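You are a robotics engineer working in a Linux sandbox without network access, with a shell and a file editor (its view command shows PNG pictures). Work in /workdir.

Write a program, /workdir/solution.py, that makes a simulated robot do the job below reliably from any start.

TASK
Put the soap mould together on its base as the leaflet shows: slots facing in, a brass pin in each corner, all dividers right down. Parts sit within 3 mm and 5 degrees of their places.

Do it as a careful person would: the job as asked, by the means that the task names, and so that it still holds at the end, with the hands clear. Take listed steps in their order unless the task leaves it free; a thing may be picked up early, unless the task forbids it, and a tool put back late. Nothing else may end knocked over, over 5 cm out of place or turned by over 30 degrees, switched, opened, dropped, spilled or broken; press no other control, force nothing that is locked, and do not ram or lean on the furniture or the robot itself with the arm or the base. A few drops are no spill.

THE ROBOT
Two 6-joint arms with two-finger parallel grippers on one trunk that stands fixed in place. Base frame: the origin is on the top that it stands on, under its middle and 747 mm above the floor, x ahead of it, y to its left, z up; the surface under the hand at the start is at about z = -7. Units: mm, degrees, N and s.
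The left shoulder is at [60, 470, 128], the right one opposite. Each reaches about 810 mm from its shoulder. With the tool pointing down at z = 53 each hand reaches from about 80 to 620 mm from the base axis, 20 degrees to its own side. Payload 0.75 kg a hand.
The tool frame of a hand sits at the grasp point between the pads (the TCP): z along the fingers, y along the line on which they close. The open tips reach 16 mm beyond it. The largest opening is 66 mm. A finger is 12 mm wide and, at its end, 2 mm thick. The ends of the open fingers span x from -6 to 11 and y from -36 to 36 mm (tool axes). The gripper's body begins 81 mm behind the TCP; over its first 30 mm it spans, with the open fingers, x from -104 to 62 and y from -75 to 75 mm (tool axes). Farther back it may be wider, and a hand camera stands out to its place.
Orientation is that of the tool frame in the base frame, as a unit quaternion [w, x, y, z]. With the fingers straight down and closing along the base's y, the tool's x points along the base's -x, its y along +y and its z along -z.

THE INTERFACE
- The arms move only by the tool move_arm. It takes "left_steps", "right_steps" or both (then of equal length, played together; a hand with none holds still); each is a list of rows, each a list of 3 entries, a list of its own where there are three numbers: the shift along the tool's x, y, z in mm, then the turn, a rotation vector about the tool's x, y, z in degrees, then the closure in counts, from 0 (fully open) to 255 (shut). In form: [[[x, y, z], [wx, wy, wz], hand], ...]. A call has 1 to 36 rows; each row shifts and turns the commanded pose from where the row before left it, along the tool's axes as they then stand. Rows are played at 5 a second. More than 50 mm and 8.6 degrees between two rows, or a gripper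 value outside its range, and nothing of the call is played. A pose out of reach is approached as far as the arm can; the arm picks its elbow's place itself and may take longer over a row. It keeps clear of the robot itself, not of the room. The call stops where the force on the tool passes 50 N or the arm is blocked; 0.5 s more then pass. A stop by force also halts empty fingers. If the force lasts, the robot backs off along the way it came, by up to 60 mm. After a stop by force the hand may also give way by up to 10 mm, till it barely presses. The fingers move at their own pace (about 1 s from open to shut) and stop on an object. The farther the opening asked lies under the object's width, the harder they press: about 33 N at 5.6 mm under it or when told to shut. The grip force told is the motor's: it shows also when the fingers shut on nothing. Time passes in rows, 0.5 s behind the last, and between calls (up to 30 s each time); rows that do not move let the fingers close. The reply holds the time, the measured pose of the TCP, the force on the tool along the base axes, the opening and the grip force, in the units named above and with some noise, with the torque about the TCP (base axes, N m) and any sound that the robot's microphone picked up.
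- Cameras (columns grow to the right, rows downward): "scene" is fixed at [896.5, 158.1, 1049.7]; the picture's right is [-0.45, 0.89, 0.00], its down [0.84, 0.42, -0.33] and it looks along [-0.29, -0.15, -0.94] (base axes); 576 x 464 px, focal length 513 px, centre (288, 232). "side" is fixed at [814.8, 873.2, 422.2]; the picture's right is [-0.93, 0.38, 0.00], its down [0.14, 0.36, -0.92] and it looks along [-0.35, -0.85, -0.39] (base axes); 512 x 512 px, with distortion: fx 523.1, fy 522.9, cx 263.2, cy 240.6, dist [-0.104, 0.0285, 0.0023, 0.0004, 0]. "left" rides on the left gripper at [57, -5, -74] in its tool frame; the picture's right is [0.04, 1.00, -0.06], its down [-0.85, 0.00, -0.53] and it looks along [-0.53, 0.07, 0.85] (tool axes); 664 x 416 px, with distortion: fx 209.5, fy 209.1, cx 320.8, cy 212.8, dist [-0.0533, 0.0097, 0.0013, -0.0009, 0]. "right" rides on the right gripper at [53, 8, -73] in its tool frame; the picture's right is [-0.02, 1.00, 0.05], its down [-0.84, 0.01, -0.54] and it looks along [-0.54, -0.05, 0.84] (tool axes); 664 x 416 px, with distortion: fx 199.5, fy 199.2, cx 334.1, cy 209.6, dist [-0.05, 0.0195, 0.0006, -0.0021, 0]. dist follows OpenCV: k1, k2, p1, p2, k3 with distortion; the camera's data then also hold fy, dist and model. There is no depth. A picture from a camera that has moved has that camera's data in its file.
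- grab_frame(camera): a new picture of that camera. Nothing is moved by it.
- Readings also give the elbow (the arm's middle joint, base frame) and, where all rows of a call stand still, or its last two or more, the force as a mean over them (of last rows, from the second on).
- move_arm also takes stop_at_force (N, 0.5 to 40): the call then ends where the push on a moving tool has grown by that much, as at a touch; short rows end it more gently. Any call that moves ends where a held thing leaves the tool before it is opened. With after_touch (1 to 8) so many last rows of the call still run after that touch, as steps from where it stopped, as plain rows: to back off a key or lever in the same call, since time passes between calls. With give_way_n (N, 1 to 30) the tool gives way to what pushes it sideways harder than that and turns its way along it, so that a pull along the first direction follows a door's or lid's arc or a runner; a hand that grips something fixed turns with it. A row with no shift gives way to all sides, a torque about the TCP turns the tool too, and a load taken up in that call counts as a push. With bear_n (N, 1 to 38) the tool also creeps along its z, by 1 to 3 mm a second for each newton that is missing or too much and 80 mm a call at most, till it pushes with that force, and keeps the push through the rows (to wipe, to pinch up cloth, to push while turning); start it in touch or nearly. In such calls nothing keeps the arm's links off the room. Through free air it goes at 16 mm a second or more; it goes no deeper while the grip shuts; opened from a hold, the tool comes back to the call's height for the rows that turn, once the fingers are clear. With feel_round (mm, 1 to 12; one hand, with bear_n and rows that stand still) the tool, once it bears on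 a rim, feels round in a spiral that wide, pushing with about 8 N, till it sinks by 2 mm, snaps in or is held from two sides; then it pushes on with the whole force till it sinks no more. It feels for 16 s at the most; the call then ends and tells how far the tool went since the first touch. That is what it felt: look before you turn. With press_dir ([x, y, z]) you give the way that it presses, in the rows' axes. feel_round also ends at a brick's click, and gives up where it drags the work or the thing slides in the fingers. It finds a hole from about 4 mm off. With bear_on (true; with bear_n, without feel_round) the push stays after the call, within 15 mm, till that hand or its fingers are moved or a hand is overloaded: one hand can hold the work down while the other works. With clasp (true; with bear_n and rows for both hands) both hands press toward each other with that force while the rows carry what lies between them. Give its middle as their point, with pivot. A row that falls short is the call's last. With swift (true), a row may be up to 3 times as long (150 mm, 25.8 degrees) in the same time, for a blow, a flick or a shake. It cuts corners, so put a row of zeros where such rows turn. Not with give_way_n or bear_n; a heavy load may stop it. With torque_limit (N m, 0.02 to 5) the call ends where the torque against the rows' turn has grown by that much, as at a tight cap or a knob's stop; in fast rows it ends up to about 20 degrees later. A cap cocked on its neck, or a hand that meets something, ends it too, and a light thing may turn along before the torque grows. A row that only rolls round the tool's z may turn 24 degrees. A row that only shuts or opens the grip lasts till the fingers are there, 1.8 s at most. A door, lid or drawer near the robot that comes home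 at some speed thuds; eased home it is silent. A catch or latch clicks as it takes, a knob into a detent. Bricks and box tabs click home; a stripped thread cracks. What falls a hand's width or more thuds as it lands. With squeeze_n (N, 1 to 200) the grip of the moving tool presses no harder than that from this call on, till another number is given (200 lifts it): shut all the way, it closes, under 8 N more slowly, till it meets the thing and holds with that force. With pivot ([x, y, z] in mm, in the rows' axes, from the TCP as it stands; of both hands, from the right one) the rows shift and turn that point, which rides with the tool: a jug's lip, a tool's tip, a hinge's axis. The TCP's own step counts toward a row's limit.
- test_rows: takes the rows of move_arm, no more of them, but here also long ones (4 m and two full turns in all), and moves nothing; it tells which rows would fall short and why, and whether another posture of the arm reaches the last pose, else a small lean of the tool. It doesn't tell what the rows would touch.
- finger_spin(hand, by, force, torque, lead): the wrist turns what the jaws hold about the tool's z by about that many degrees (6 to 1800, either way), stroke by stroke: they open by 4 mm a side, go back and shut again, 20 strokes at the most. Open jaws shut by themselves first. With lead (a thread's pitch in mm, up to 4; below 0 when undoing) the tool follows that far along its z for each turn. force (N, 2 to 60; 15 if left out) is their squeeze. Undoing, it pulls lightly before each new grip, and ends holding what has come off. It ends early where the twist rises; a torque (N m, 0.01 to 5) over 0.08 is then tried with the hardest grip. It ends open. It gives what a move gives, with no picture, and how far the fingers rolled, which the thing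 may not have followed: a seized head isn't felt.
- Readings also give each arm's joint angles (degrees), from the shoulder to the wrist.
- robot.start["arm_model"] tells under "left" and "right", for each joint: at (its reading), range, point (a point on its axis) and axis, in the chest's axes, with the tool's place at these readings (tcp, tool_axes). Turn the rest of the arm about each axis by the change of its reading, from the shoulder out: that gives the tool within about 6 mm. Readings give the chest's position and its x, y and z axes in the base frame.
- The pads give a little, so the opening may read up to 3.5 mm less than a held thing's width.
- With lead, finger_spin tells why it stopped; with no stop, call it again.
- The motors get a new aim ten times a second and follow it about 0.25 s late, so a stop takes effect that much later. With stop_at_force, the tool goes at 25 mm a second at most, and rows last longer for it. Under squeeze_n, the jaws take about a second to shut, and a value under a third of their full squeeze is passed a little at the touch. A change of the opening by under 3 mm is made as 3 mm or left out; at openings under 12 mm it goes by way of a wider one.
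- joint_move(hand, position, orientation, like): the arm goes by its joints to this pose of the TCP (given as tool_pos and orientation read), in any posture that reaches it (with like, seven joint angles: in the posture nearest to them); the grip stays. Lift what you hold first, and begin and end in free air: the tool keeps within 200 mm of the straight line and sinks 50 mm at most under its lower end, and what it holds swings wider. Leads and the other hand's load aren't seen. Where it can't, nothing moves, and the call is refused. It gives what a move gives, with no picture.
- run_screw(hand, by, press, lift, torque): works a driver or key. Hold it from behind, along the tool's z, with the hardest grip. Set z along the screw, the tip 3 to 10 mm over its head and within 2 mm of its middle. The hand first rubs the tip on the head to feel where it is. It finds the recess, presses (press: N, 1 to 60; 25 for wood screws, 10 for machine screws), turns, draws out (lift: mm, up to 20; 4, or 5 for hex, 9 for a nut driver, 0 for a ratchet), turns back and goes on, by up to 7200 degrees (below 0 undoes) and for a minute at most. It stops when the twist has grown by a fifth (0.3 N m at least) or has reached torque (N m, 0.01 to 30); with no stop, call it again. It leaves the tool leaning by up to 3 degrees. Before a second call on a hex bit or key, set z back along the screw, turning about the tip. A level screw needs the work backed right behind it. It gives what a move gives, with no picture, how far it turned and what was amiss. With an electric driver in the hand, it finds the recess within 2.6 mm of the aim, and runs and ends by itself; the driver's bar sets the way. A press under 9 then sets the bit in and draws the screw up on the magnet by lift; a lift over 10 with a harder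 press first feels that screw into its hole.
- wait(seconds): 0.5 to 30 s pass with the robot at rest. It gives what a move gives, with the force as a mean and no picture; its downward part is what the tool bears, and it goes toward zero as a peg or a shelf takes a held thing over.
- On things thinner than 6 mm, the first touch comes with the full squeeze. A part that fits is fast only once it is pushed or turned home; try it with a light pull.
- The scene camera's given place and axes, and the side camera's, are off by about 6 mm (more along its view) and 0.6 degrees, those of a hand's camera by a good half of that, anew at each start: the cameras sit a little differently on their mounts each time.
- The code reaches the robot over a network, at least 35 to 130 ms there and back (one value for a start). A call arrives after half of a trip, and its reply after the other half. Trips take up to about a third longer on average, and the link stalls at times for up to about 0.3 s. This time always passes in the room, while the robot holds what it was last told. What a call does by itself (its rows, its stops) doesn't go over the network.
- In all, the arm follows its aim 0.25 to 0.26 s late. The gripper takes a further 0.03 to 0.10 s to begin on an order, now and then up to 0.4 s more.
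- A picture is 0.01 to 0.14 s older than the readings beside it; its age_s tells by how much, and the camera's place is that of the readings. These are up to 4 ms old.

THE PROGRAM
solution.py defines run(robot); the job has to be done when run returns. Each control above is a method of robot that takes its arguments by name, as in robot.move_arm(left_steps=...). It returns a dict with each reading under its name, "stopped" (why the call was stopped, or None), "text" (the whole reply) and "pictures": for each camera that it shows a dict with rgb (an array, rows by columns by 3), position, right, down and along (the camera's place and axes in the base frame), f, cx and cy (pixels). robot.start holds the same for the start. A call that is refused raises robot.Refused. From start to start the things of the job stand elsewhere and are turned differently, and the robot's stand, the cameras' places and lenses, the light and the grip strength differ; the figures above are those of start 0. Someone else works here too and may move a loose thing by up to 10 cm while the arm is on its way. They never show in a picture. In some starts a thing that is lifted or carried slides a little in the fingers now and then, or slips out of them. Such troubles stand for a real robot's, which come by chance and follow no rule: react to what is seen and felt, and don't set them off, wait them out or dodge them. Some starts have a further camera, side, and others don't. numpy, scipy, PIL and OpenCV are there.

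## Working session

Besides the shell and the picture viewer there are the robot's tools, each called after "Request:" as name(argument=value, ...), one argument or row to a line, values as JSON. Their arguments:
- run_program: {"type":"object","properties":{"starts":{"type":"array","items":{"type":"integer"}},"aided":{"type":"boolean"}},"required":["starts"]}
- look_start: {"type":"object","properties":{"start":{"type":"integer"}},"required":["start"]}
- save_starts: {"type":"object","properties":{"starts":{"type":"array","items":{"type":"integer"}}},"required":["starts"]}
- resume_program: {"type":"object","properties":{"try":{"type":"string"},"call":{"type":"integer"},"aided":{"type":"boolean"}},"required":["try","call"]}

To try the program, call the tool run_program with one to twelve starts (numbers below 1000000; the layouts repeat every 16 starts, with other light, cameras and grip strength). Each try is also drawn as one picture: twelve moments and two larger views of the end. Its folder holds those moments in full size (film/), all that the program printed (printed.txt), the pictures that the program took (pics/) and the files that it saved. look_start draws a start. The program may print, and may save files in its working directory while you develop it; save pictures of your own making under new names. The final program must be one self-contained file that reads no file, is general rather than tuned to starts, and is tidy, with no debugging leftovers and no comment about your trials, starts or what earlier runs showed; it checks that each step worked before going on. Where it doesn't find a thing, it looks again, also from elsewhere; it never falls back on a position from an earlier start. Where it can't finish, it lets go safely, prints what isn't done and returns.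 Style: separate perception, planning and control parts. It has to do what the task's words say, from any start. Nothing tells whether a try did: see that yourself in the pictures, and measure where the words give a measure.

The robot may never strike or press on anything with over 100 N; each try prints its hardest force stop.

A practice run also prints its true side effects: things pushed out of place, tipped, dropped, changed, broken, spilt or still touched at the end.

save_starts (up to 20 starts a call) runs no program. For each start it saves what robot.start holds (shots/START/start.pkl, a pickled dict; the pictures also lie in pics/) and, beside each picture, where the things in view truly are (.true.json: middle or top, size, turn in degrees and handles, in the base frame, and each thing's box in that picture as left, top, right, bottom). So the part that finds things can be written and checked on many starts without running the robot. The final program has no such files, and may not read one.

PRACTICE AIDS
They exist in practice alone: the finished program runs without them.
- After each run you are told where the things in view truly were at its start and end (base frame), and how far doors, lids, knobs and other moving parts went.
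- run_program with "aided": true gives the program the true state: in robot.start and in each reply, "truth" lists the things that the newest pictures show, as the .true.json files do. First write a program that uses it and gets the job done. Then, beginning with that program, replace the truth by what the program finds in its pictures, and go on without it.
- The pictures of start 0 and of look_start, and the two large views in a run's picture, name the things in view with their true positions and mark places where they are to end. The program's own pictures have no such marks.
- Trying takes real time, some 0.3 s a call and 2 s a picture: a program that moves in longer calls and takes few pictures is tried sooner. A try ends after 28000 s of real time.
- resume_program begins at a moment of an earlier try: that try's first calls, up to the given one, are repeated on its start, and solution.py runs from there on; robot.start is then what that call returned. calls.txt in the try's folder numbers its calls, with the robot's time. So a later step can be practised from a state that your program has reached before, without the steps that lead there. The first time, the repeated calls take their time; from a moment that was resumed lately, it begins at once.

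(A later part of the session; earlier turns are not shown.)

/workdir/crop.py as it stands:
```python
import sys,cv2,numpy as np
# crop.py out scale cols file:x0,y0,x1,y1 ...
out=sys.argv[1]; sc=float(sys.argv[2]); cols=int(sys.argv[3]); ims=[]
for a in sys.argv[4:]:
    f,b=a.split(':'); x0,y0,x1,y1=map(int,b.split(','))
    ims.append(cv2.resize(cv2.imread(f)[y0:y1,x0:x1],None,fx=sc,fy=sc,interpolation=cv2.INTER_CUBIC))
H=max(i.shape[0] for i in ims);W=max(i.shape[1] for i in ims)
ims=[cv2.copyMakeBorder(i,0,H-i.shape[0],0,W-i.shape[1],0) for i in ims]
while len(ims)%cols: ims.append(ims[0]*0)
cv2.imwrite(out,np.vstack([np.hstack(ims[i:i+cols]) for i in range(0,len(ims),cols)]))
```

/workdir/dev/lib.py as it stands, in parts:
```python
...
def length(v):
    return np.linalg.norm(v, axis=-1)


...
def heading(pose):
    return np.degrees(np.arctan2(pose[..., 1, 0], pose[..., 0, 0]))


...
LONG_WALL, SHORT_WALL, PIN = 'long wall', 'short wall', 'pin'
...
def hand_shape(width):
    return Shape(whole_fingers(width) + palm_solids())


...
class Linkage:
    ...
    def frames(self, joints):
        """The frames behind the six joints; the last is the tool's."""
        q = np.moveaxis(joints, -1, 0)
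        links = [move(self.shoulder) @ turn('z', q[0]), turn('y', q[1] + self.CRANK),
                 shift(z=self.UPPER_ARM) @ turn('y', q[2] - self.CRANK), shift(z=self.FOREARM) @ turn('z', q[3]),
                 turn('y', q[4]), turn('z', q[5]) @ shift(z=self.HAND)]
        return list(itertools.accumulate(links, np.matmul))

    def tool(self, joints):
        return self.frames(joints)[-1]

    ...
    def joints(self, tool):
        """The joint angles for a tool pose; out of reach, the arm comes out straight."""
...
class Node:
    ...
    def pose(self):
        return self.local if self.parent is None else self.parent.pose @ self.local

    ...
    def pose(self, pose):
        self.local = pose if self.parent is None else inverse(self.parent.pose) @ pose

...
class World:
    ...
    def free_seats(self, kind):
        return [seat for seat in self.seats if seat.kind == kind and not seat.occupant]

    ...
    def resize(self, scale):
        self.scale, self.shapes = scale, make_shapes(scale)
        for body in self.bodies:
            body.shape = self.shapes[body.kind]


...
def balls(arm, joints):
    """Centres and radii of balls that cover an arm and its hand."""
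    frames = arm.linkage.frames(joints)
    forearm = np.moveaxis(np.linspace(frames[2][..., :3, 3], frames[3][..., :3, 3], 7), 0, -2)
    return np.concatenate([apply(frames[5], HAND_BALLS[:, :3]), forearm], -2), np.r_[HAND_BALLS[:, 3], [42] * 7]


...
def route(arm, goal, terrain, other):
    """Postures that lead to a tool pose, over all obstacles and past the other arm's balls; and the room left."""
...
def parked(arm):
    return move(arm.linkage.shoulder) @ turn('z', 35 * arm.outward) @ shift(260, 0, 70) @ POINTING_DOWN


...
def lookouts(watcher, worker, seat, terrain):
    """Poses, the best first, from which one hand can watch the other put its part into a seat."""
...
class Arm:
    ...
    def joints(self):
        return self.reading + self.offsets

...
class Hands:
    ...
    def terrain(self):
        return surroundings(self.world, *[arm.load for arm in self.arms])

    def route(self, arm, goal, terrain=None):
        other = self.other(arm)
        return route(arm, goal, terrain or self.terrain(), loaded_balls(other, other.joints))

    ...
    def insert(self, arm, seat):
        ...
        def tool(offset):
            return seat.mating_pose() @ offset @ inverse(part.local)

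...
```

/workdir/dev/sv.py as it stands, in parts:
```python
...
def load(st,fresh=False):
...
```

View /workdir/v/a.png

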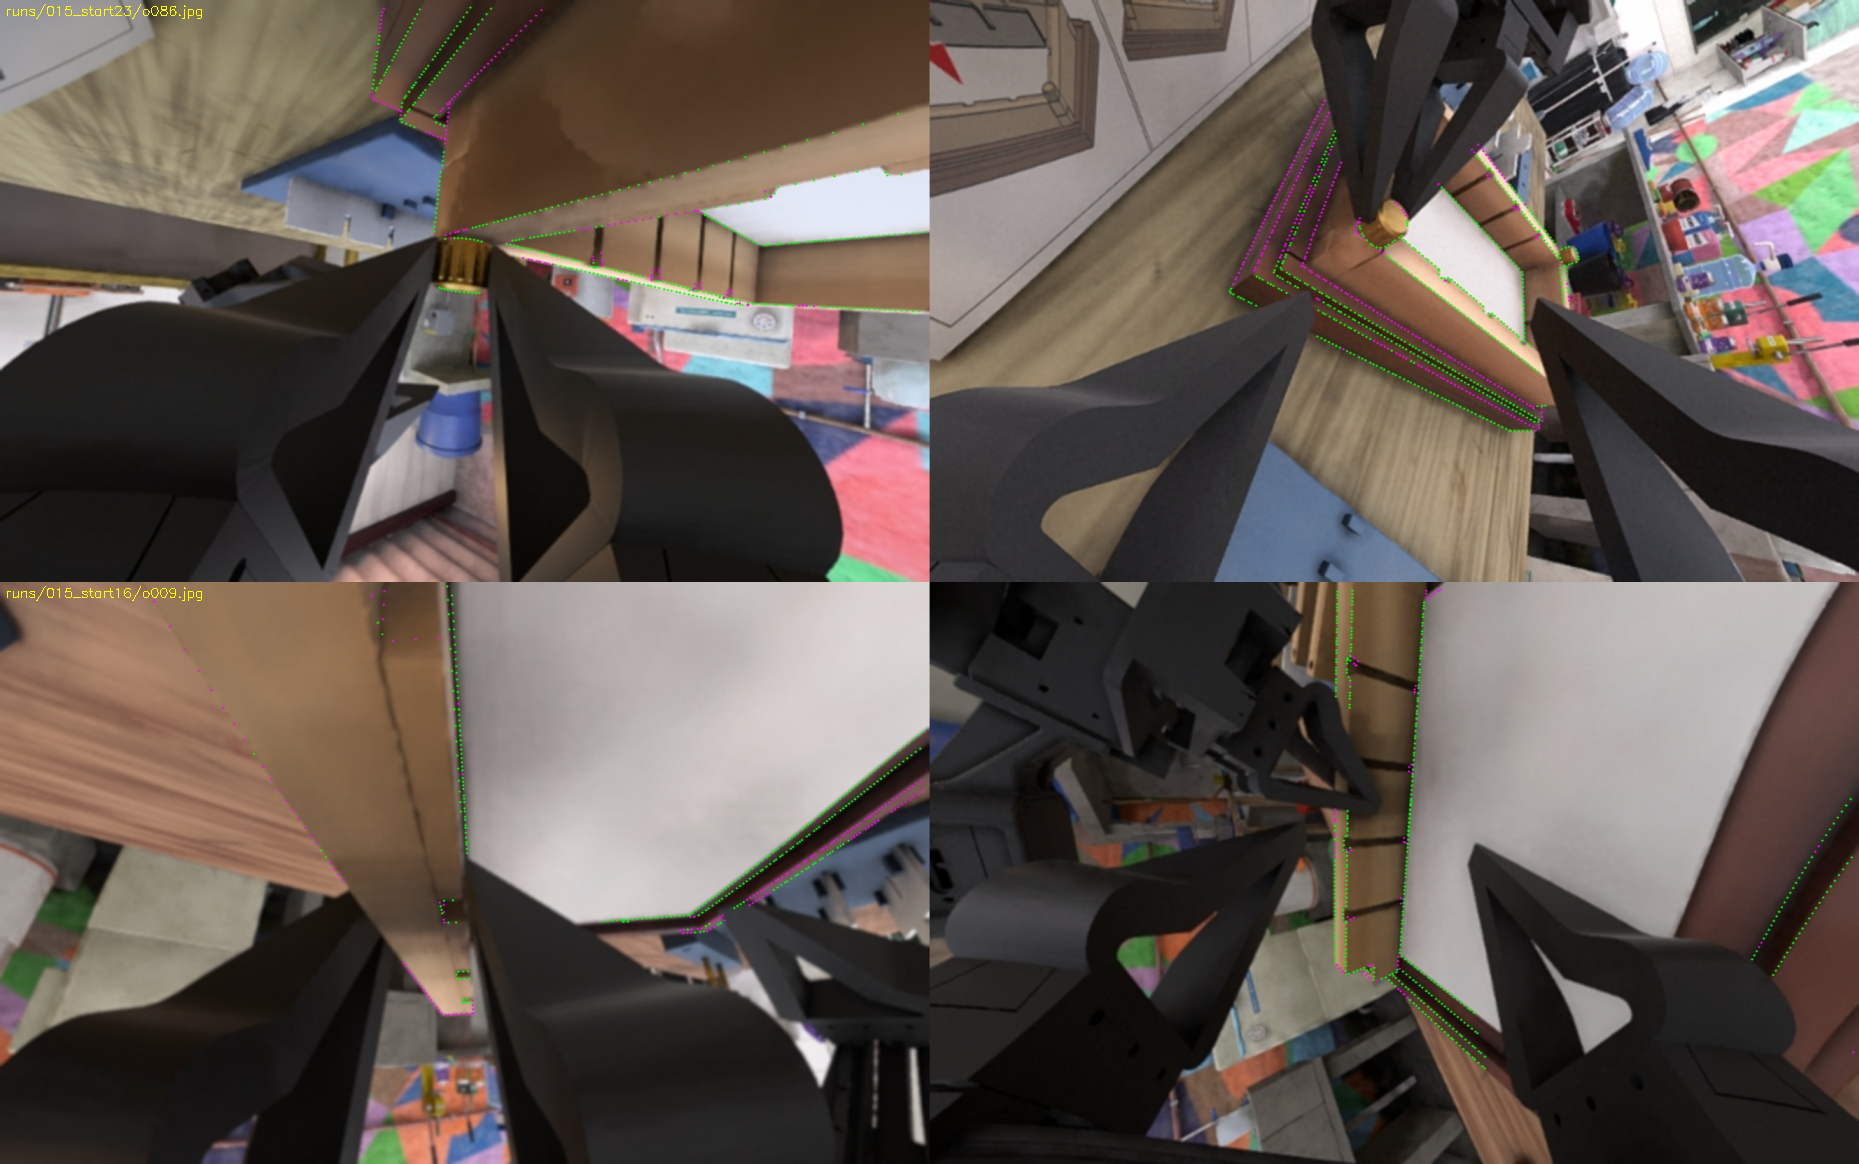

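```bash
cd /workdir && sed -n '/FILL_ONE long/,$p' runs/015_start18/log.txt | sed 's/ root \[[^r]*\(rel\|$\)/ \1/' | grep -v "TAKE\|POST_W" | cut -c1-150 | head -118
```

```text
  57   188 FILL_ONE long wall
  57   188  PICK cost 0.1
  57   188   PICK right long wall@[436.1 -489.7 35.6] g(pad[0.0 0.0 33.1] z[-0.2 0.0 -1.0] x[-1.0 0.0 0.2] w17.1)
  59   194    o004 ev 0.58 0.75 d [-0.7 0.1 0.4 0.3 0.1 -0.2] 
  64   199    o005 ev 0.65 0.74 d [-0.1 0.0 0.1 -0.1 0.1 0.0] 
  68   205      width 16.60 inhand [1.1 0.0 -0.5 0.0 0.2 0.0]
  70   208    o006 ev 0.74 0.80 d [0.1 -0.3 0.0 -0.0 -0.1 -0.2] 
  70   208  INSERT right seat(long wall 0,74)
  72   220     dist [148, 256] q [50.2 28.6 75.2 4.0 67.2 157.6]
  74   220   o007 ev 0.69 0.70 d [-0.0 -0.1 -0.0 0.2 0.1 0.1] rel [-1.2 0.7 21.5 -0.5 0.0 -0.4]
  80   225   o008 ev 0.47 0.69 d [-0.0 0.0 0.1 -0.1 0.1 -0.0] rel [0.8 -1.8 11.4 -0.1 -0.1 -0.2]
  83   228   o009 ev 0.55 0.69 d [0.0 0.2 0.0 -0.9 -0.1 -0.2] rel [-0.6 -0.1 4.5 1.1 0.3 0.1]
  86   230   o010 ev 0.60 0.68 d [0.1 -0.1 -0.1 0.3 0.0 0.1] rel [0.0 -0.3 0.7 -0.1 0.1 -0.1]
  88   234   press -2.00 moved [0.1 0.5 0.3]
  90   234   o011 ev 0.58 0.69 d [-0.1 -0.1 0.0 0.1 -0.2 -0.0] rel [-0.5 -0.3 0.8 -0.2 0.0 -0.1]
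  95   239   o012 ev 0.90 0.72 d [0.1 -0.6 0.1 0.1 0.1 0.1] rel [-0.5 -0.9 0.9 -0.2 0.1 -0.0]
  96   245 FILL_ONE long wall
  96   245  PICK cost 0.1
  96   245   PICK right long wall@[446.9 -439.5 36.1] g(pad[0.0 0.0 33.1] z[0.3 0.0 -0.9] x[-0.9 0.0 -0.3] w17.1)
  98   250    o013 ev 0.82 0.83 d [-0.1 0.3 0.3 -0.2 -0.3 0.0] 
 100   252    o014 ev 0.86 0.79 d [-0.1 0.0 0.0 -0.0 -0.0 -0.1] 
 106   260      width 16.60 inhand [-0.2 0.0 -0.9 0.0 -0.1 0.0]
 108   263    o015 ev 0.88 0.94 d [-0.1 -0.2 0.4 -0.3 -0.3 -0.0] 
 108   263  INSERT right seat(long wall 0,-74)
 110   274     dist [142, 201] q [33.7 40.6 54.7 12.4 68.6 -40.9]
 112   274   o016 ev 0.70 0.89 d [-0.5 -0.1 0.7 0.5 -0.1 -0.1] rel [0.5 -0.8 27.3 -1.3 -0.8 -0.2]
 118   279   o017 ev 0.51 0.79 d [-0.1 -0.0 0.0 -0.1 0.1 -0.0] rel [-0.5 -2.4 12.5 0.1 0.1 -0.0]
 124   284   o018 ev 0.54 0.82 d [-0.1 0.1 0.3 0.4 0.1 0.1] rel [0.5 -1.6 10.3 -0.3 0.1 -0.2]
 127   286   o019 ev 0.56 0.79 d [0.0 0.0 -0.1 -0.1 -0.0 0.0] rel [0.2 -1.6 12.5 0.2 -0.3 -0.3]
 130   288   o020 ev 0.68 0.84 d [0.6 -0.3 -1.3 0.6 0.2 -0.2] rel [-0.7 -0.7 1.7 -0.6 0.1 0.1]
 133   290   o021 ev 0.68 0.84 d [0.1 -0.0 -0.1 0.1 0.2 -0.0] rel [0.1 -0.8 0.8 -0.2 -0.1 0.1]
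 135   295   press -2.00 moved [-0.4 -0.2 -0.0]
 137   295   o022 ev 0.66 0.85 d [-0.2 -0.0 0.4 -0.3 -0.0 0.1] rel [-0.2 -0.2 0.5 0.2 -0.2 -0.0]
 142   300   o023 ev 0.71 0.95 d [-0.0 0.3 0.1 -0.7 0.2 -0.0] rel [-0.2 -0.4 0.6 -0.6 -0.1 -0.1]
 143   306 FILL_ONE short wall
 143   306  PICK cost 0.0
 143   306   PICK right short wall@[480.0 -288.8 36.0] g(pad[-13.9 0.0 33.1] z[0.0 0.0 -1.0] x[-1.0 0.0 -0.0] w17.1)
 145   311    o024 ev 0.84 0.74 d [-0.2 -0.7 -0.2 -0.0 1.0 -0.2] 
 150   316    o025 ev 0.87 0.72 d [0.0 -0.0 -0.1 0.0 0.0 -0.0] 
 155   324      width 16.40 inhand [0.2 0.0 0.1 0.0 0.0 0.0]
 157   326    o026 ev 0.55 0.72 d [-0.3 -0.2 0.7 -0.3 -0.2 -0.2] 
 157   326  INSERT right seat(short wall -121,0)
 159   335     dist [168, 259] q [37.8 18.3 87.3 0.0 74.6 56.5]
 161   335   o027 ev 0.65 0.78 d [-0.0 -0.2 0.0 0.7 -0.1 0.0] rel [-2.2 -0.4 39.0 -0.7 -0.3 -0.6]
 166   340   o028 ev 0.64 0.75 d [0.0 0.0 0.0 -0.1 -0.0 -0.0] rel [-2.3 -0.6 31.3 0.1 3.1 -0.3]
 172   347   o029 ev 0.60 0.73 d [-0.0 0.0 0.1 -0.1 0.0 -0.0] rel [0.5 -0.9 15.4 0.1 0.3 -0.1]
 176   351   o030 ev 0.71 0.75 d [0.0 0.0 -0.2 0.0 0.1 0.1] rel [-0.1 -0.1 1.2 -0.0 0.1 -0.1]
 178   356   press -2.00 moved [0.1 -0.1 0.2]
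 180   356   o031 ev 0.72 0.75 d [-0.0 0.0 0.0 0.1 -0.1 0.0] rel [0.1 -0.1 1.2 0.0 0.1 -0.0]
 182   360   press -4.00 moved [-0.0 0.1 -0.1]
 184   360   o032 ev 0.73 0.75 d [0.0 0.0 -0.0 0.1 0.1 0.0] rel [-0.0 0.0 1.2 0.1 0.2 -0.1]
 186   365   press -8.00 moved [0.0 -0.0 -0.1]
 188   365   o033 ev 0.75 0.75 d [-0.0 0.0 -0.1 0.2 -0.1 0.0] rel [-0.0 -0.0 1.2 -0.1 0.2 -0.0]
 193   370   o034 ev 0.83 0.73 d [-0.8 -0.5 -0.2 -0.4 -0.1 -0.1] rel [-0.8 -0.7 1.1 -0.6 0.1 -0.1]
 194   376 FILL_ONE short wall
 194   376  PICK cost 2.7
 194   376   PICK right short wall@[468.9 -339.0 35.9] g(pad[-44.8 0.0 33.1] z[0.8 0.0 -0.6] x[-0.6 0.0 -0.8] w17.1)
 196   380    o035 ev 0.85 0.64 d [0.8 -1.4 -0.0 -0.6 0.0 0.5] 
 201   385    o036 ev 0.76 0.61 d [0.2 -0.1 -0.0 0.1 0.0 0.2] 
 207   394      width 16.40 inhand [-0.5 0.0 0.1 0.0 -0.2 0.0]
 209   396    o037 ev 0.89 0.88 d [-0.0 -0.2 0.3 0.3 0.2 -0.2] 
 209   396  HAND_OVER right left [450.0 0.0 143.5]/100/0 g(pad[13.9 0.0 33.1] z[-0.5 0.0 -0.9] x[-0.9 0.0 0.5] w17.1)
 213   408   o038 ev 0.78 0.83 d [0.0 -0.1 0.0 0.1 0.1 0.2] 
 216   410   o039 ev 0.78 0.82 d [0.0 -0.0 0.1 0.0 0.1 0.0] 
 221   418     width 16.40 inhand [1.4 0.0 -1.2 0.0 0.1 0.0]
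 225   427   o040 ev 0.62 0.72 d [-0.3 -0.2 0.1 0.2 -0.1 -0.0] 
 225   427  INSERT left seat(short wall 121,0)
 228   444     dist [169, 211] q [-50.5 33.4 68.6 19.3 53.5 139.7]
 230   444   o041 ev 0.69 0.80 d [-0.3 0.1 -0.1 -0.2 6.8 -0.1] rel [-4.3 1.4 41.8 0.0 6.8 -0.1]
 236   450   o042 ev 0.70 0.82 d [-0.4 -0.0 -0.2 -0.1 8.5 0.4] rel [-3.9 -1.7 31.2 0.1 11.0 0.0]
 242   455   o043 ev 0.63 0.81 d [-0.2 -0.0 0.2 0.2 0.0 0.0] rel [-1.4 -2.8 30.7 -0.3 3.2 -0.2]
 248   462   o044 ev 0.64 0.84 d [0.1 0.1 -0.0 0.0 0.3 -0.1] rel [-0.7 -2.2 8.9 -0.2 0.0 0.1]
 252   465   o045 ev 0.76 0.77 d [-0.0 -0.0 -0.1 0.2 -0.3 0.0] rel [0.4 0.1 1.1 -0.2 0.0 0.2]
 254   470   press -2.00 moved [0.2 -0.6 0.9]
 256   470   o046 ev 0.76 0.76 d [0.1 0.0 -0.1 0.1 -0.3 -0.0] rel [-0.3 0.5 2.5 -0.3 -0.1 0.1]
 258   475   press -4.00 moved [0.3 0.0 -1.0]
 260   475   o047 ev 0.77 0.73 d [-0.2 -0.0 0.0 -0.2 0.3 -0.0] rel [-0.3 0.5 1.2 -0.5 -0.0 0.2]
 262   479   press -8.00 moved [0.2 -0.3 1.5]
 264   479   o048 ev 0.76 0.75 d [0.2 -0.0 -0.3 -0.1 0.3 0.1] rel [-0.7 0.5 3.2 -0.7 0.0 0.1]
 268   482   o049 ev 0.68 0.77 d [-0.1 -0.0 0.2 0.1 -0.1 0.1] rel [0.8 -0.0 33.0 -0.7 -0.4 0.2]
 274   488   o050 ev 0.61 0.79 d [-0.1 0.0 0.0 -0.0 -0.1 -0.0] rel [2.4 -2.2 29.7 -0.2 -3.3 0.1]
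 279   492   o051 ev 0.62 0.80 d [0.0 0.0 -0.0 0.0 0.0 -0.0] rel [2.5 -1.2 30.8 -0.2 -3.3 0.1]
 285   499   o052 ev 0.65 0.82 d [0.0 0.0 -0.0 0.0 0.1 -0.1] rel [0.1 -0.5 11.4 -0.0 -0.2 0.3]
 289   503   o053 ev 0.76 0.76 d [-0.0 0.0 -0.0 0.1 -0.3 -0.0] rel [-0.4 0.3 1.3 -0.5 0.0 0.4]
 291   507   press -2.00 moved [-0.1 -0.1 2.4]
 293   507   o054 ev 0.75 0.76 d [0.1 -0.0 -0.0 0.0 0.3 -0.0] rel [-0.5 0.5 3.9 -0.6 -0.1 0.1]
 295   512   press -4.00 moved [0.1 0.0 -2.3]
 297   512   o055 ev 0.77 0.74 d [-0.1 -0.0 -0.1 -0.1 0.4 -0.0] rel [-0.1 0.5 1.4 -0.6 -0.1 0.1]
 299   517   press -8.00 moved [-0.4 0.1 2.0]
 301   517   o056 ev 0.78 0.74 d [0.1 0.0 -0.1 -0.1 0.2 -0.0] rel [0.1 0.6 3.8 -0.5 -0.1 0.1]
 305   520   o057 ev 0.61 0.80 d [-0.1 -0.1 0.1 0.2 -0.0 0.1] rel [0.8 0.8 34.6 -0.7 -0.5 0.0]
 311   525   o058 ev 0.66 0.81 d [-0.1 0.1 0.1 -0.2 -0.1 -0.1] rel [-2.1 -0.4 29.4 0.4 3.4 0.1]
 316   529   o059 ev 0.66 0.81 d [0.0 -0.0 -0.0 0.1 -0.1 0.0] rel [-1.5 -1.7 31.4 -0.2 3.1 0.3]
 322   536   o060 ev 0.65 0.83 d [0.0 0.0 -0.0 -0.1 0.1 -0.1] rel [1.1 -0.0 13.4 0.3 0.1 0.3]
 326   540   o061 ev 0.76 0.74 d [0.0 0.0 0.0 -0.1 -0.1 -0.0] rel [-0.3 0.8 2.1 -0.0 0.1 0.2]
 328   545   press -2.00 moved [-0.0 0.0 -0.8]
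 330   545   o062 ev 0.79 0.75 d [0.0 0.0 -0.1 0.3 -0.2 0.0] rel [-0.4 0.4 1.6 -0.4 0.1 -0.1]
 332   550   press -4.00 moved [0.2 -0.2 0.8]
 334   550   o063 ev 0.78 0.73 d [-0.0 0.0 -0.0 -0.1 0.0 -0.1] rel [-0.4 0.6 2.3 -0.4 0.0 0.0]
 336   554   press -8.00 moved [-0.1 0.3 -0.8]
 338   554   o064 ev 0.77 0.77 d [-0.0 -0.0 -0.0 0.0 0.1 -0.0] rel [-0.1 0.3 1.4 -0.5 0.0 0.0]
 343   559   o065 ev 0.81 0.77 d [-0.4 -0.0 -0.1 0.2 -0.1 -0.1] rel [-0.5 0.3 1.3 -0.4 -0.0 -0.1]
 344   565 FILL_ONE pin
 344   565  PICK cost 0.9
 344   565   PICK left pin@[622.4 167.4 49.2] g(pad[1.0 0.0 71.3] z[-0.3 0.0 -0.9] x[0.9 -0.0 -0.3] w19.4)
 346   573    o066 ev 0.42 0.75 d [6.1 -3.0 0.2 0.1 0.9 -0.3] 
 351   579    o067 ev 0.40 0.72 d [0.3 0.1 0.0 0.1 -0.0 -0.0] 
 357   587      width 17.50 inhand [0.4 0.0 -0.8 0.0 -0.2 0.0]
 359   589    o068 ev 0.37 0.52 d [5.6 0.1 -1.1 0.1 0.3 -0.0] 
 359   589  INSERT left seat(pin 121,74)
 361   602     dist [217, 299] q [-42.1 34.5 51.4 -18.1 86.3 66.4]
 363   602   o069 ev 0.51 0.67 d [0.9 -0.5 -1.5 0.4 -4.4 -0.3] rel [-7.5 0.7 74.1 0.4 4.0 -0.0]
 369   608   o070 ev 0.56 0.67 d [-0.1 0.0 0.3 -0.3 -0.0 0.1] rel [-1.0 -0.4 63.0 -0.4 -0.1 -0.0]
 374   612   o071 ev 0.51 0.69 d [-0.0 -0.0 0.1 0.0 0.1 -0.0] rel [-1.5 0.1 65.7 0.0 -0.2 0.0]
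 377   615   o072 ev 0.60 0.65 d [-0.1 -0.0 0.2 0.2 0.8 0.1] rel [-0.8 0.0 51.4 0.3 -0.9 -0.0]
 381   621   o073 ev 0.77 0.59 d [0.2 -0.2 -0.3 0.2 0.4 -0.1] rel [0.1 0.6 1.4 0.5 -0.2 -0.0]
 383   625   press -2.00 moved [-0.5 -1.6 2.0]
 385   625   o074 ev 0.74 0.58 d [0.5 0.3 -0.6 0.3 0.5 0.1] rel [-0.3 0.6 4.5 1.1 -0.8 0.0]
```

```bash
cd /workdir && python crop.py v/a.png 1.3 3 runs/015_start18/o066.jpg:430,200,900,560 runs/015_start18/o067.jpg:430,200,900,560 runs/015_start18/o068.jpg:430,200,900,560 runs/015_start23/o054.jpg:430,200,900,560 runs/015_start23/o055.jpg:430,200,900,560 runs/015_start23/o056.jpg:430,200,900,560
```

```text
(no output)
```

View /workdir/v/a.png

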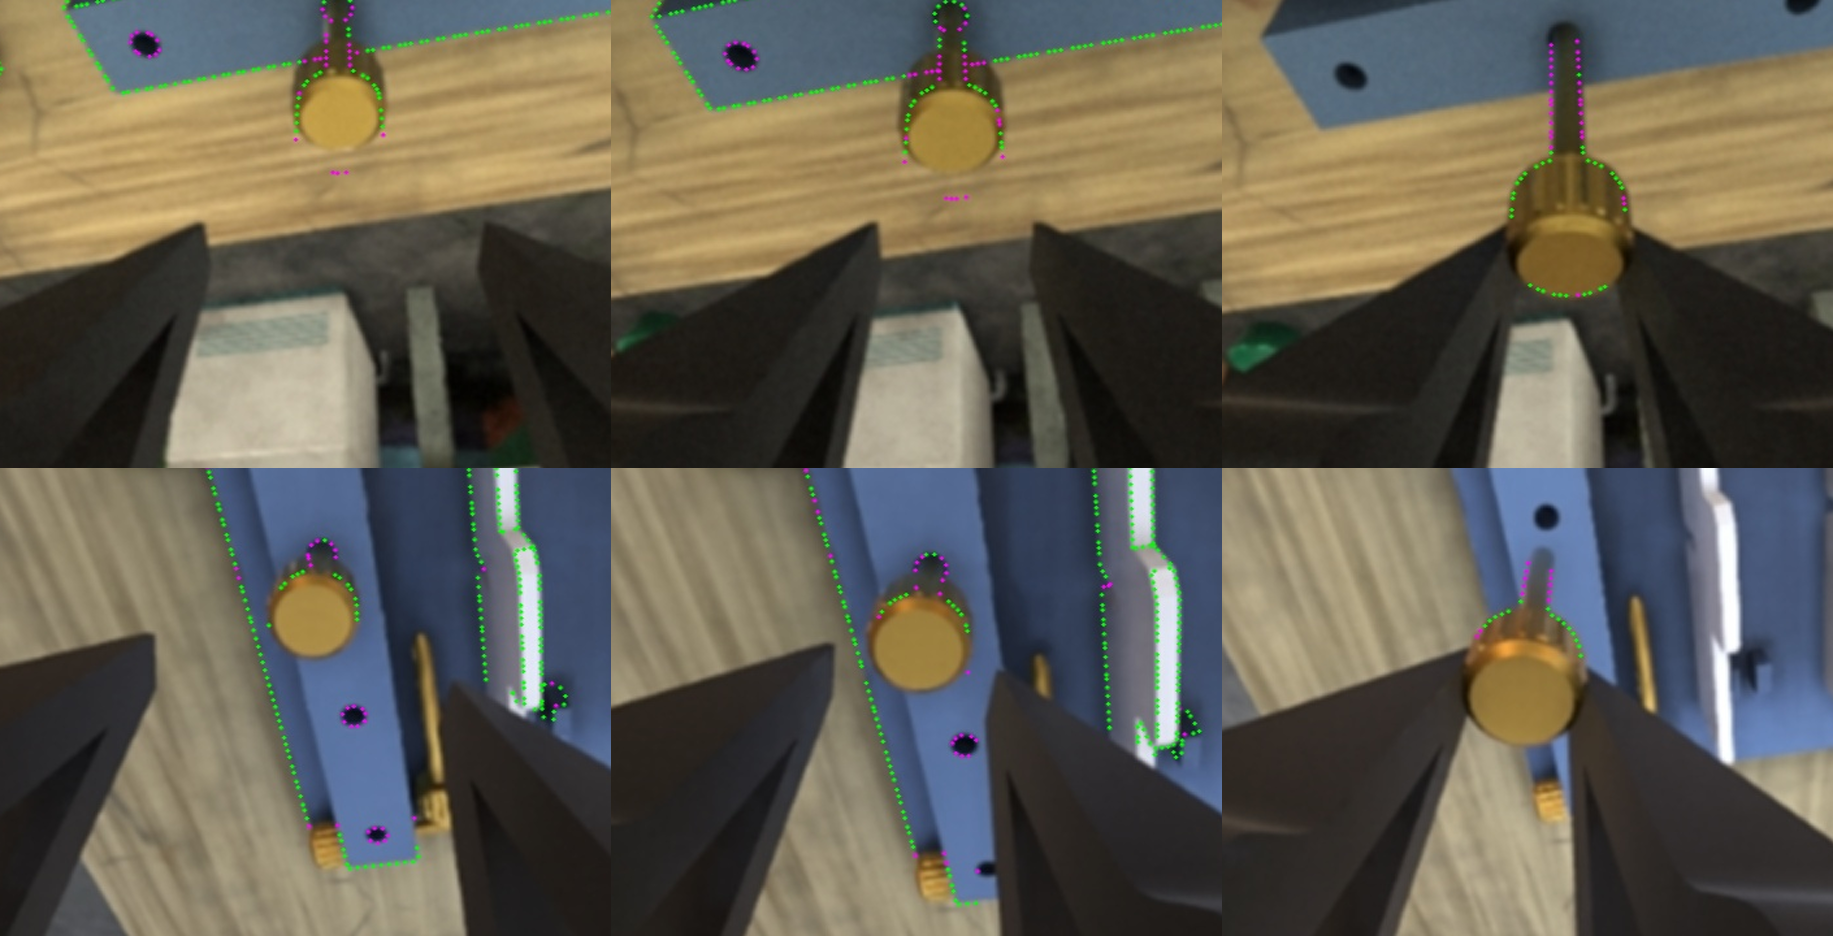

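```bash
cd /workdir && sed -n '240,243p' runs/015_start23/calls.txt | cut -c1-260; ls runs/015_start23 | grep job; cat > dev/snap.py <<'EOF'
# load snapshots offline: from snap import *; job,arms,anchors,subject,a,k,calls=restore(path)
import sys,pickle,glob,json,os; sys.path.insert(0,'/workdir/dev')
import lib; from lib import *
np.set_printoptions(precision=1,suppress=True,linewidth=250,floatmode='fixed')
sys._classes=vars(lib)
class U(pickle.Unpickler):
    def persistent_load(s,i): return None
def restore(name):
    o=U(open(name,'rb')).load(); job=o[0] if isinstance(o,tuple) else o; job.world.resize(job.world.scale)
    for a in job.arms: a.tool.shape=hand_shape(round(a.width))
    return o
EOF
export OMP_NUM_THREADS=1 OPENBLAS_NUM_THREADS=1; cd dev; python - <<'EOF'
from snap import *
job,arms,*_=restore('/workdir/runs/015_start23/s046.pkl')
for a in job.arms: print(a.side,a.joints,a.tool.pose[:3], [f[:3,3] for f in a.linkage.frames(a.joints)[2:4]])
print(balls(job.arms[1],job.arms[1].joints))
EOF
ls /workdir/runs/015_start23/pics | head -5; ls /workdir/runs/015_start23/pics | wc -l; du -sh /workdir/runs/015_start23; df -h /workdir | tail -1
```

```text
240 496.2 s move_arm
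241 503.9 s move_arm
242 504.7 s move_arm
243 504.8 s grab_frame
job111.pkl
job160.pkl
job216.pkl
job275.pkl
job327.pkl
job372.pkl
job43.pkl
job57.pkl
left [-54.2  42.4  49.4  -2.1  78.5  15.0] [[ -0.4   0.9   0.1 394.2]
 [  0.9   0.4  -0.2  -4.7]
 [ -0.2   0.0  -1.0 103.4]] [array([204.6, 270.0, 309.3]), array([380.2,  26.9, 300.1])]
right [108.3  19.9  76.2 -69.2 103.1 -25.6] [[  0.2  -0.2   0.9 105.6]
 [ -0.8  -0.6   0.0 -29.0]
 [  0.6  -0.8  -0.3 294.7]] [array([  10.4, -319.9,  390.1]), array([-83.4, -36.7, 358.6])]
(array([[ 114.9,  -31.3,  293.7],
       [ 103.2,  -30.7,  296.8],
       [  86.9,  -30.5,  301.6],
       [  65.9,  -30.6,  308.1],
       [  41.2,  -31.6,  316.4],
       [   5.5,  -64.2,  284.9],
       [  29.6,   -1.0,  363.9],
       [   6.2,  -33.0,  328.3],
       [  38.2,  -75.0,  352.1],
       [ -15.5,   10.2,  300.3],
       [ -21.0,   39.7,  278.4],
       [ -31.6,  -34.6,  341.1],
       [ -79.0,  -36.5,  357.1],
       [  10.4, -319.9,  390.1],
       [  -5.2, -272.7,  384.8],
       [ -20.9, -225.5,  379.6],
       [ -36.5, -178.3,  374.3],
       [ -52.1, -131.1,  369.1],
       [ -67.8,  -83.9,  363.8],
       [ -83.4,  -36.7,  358.6]]), array([ 7.0, 11.0, 17.0, 30.0, 36.0, 28.0, 28.0, 42.0, 25.0, 34.0, 28.0, 44.0, 44.0, 42.0, 42.0, 42.0, 42.0, 42.0, 42.0, 42.0]))
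000_left.json
000_left.png
000_right.json
000_right.png
000_scene.json
422
120M	/workdir/runs/015_start23
/dev/vda        252G  3.0G   79G   4% /
```

View /workdir/runs/015_start23/film.png

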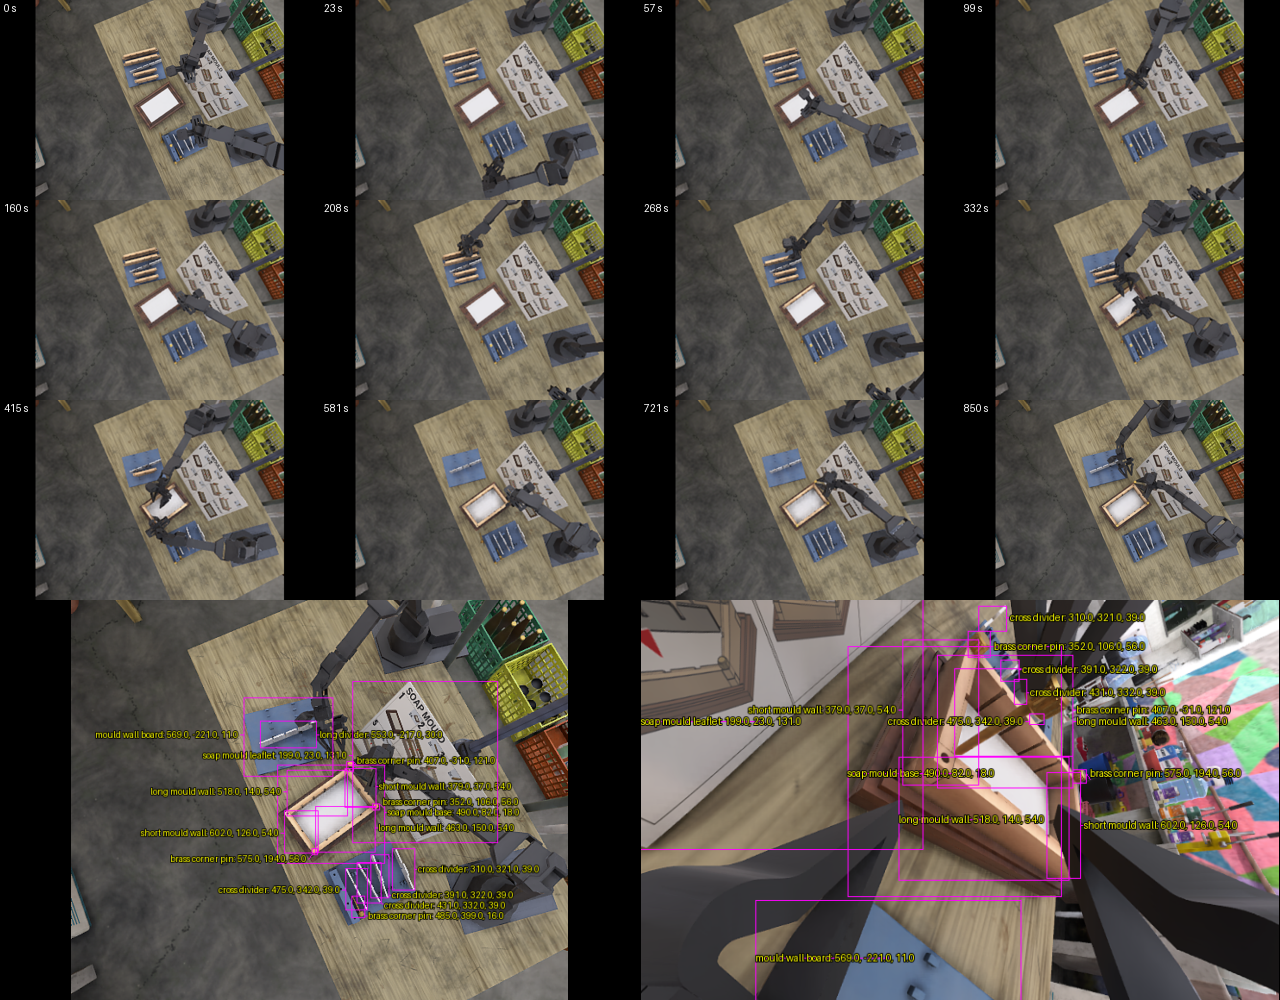

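```bash
cd /workdir/dev; export OMP_NUM_THREADS=1 OPENBLAS_NUM_THREADS=1; python - <<'EOF'
from snap import *
job,arms,*_=restore('/workdir/runs/015_start23/s046.pkl')
L,R=job.arms; R.reading=R.linkage.joints(parked(R))-R.offsets; R.tool.local=parked(R)
seat=job.world.free_seats(SHORT_WALL)[0]; print(seat.pose[:3,3],heading(seat.pose)); t=job.hands.terrain()
ls=lookouts(R,L,seat,t); print(len(ls))
for tool in ls[:14]:
    c,room=job.hands.route(R,tool,t); eye=(tool@R.mount)[:3,3]
    print(eye,round(length(eye-seat.pose[:3,3])),R.linkage.joints(tool),round(room))
EOF
```

```text
[380.7  36.4  29.8] -68.10020957222847
196
[ 54.4 -82.4 218.8] 395 [108.2  26.1  92.1 -65.6  94.5  -4.9] 50
[ 91.8 -68.8 287.6] 401 [105.9   9.8 107.2 -72.3  82.5 -66.7] 71
[ 54.4 -82.4 218.8] 395 [105.9  24.1  86.5 -58.8  92.7  16.5] 47
[ 54.4 -82.4 218.8] 395 [110.1  24.8 102.0 -73.0  93.3 -25.6] 73
[ 54.4 -82.4 218.8] 395 [103.4  18.8  86.8 -53.3  87.2  39.7] 48
[ 54.4 -82.4 218.8] 395 [111.2  20.5 113.6 -80.5  89.5 -47.2] 67
[ 114.7 -186.8  218.8] 395 [107.4   0.5 130.9 -78.4  74.2   2.1] 46
[ 54.4 -82.4 218.8] 395 [101.1  11.1  92.9 -50.4  78.2  65.3] 55
[ 114.7 -186.8  218.8] 395 [107.9   0.8 139.7 -89.6  75.3 -14.6] 86
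[ 54.4 -82.4 218.8] 395 [110.9  13.1 124.2 -87.6  82.8 -72.2] 59
[ 342.6 -179.5  161.9] 256 [ 26.2  20.9 108.7  87.1  64.5 -29.8] 57
[141.7 -50.6 346.7] 406 [ 78.8  13.3  61.1 -18.6  87.7  54.6] 46
[ 54.4 -82.4 218.8] 395 [ 99.5   2.5 103.0 -52.0  67.2  94.5] 70
[ 54.4 -82.4 218.8] 395 [ 108.7    3.7  130.8  -91.6   72.9 -103.0] 53
```

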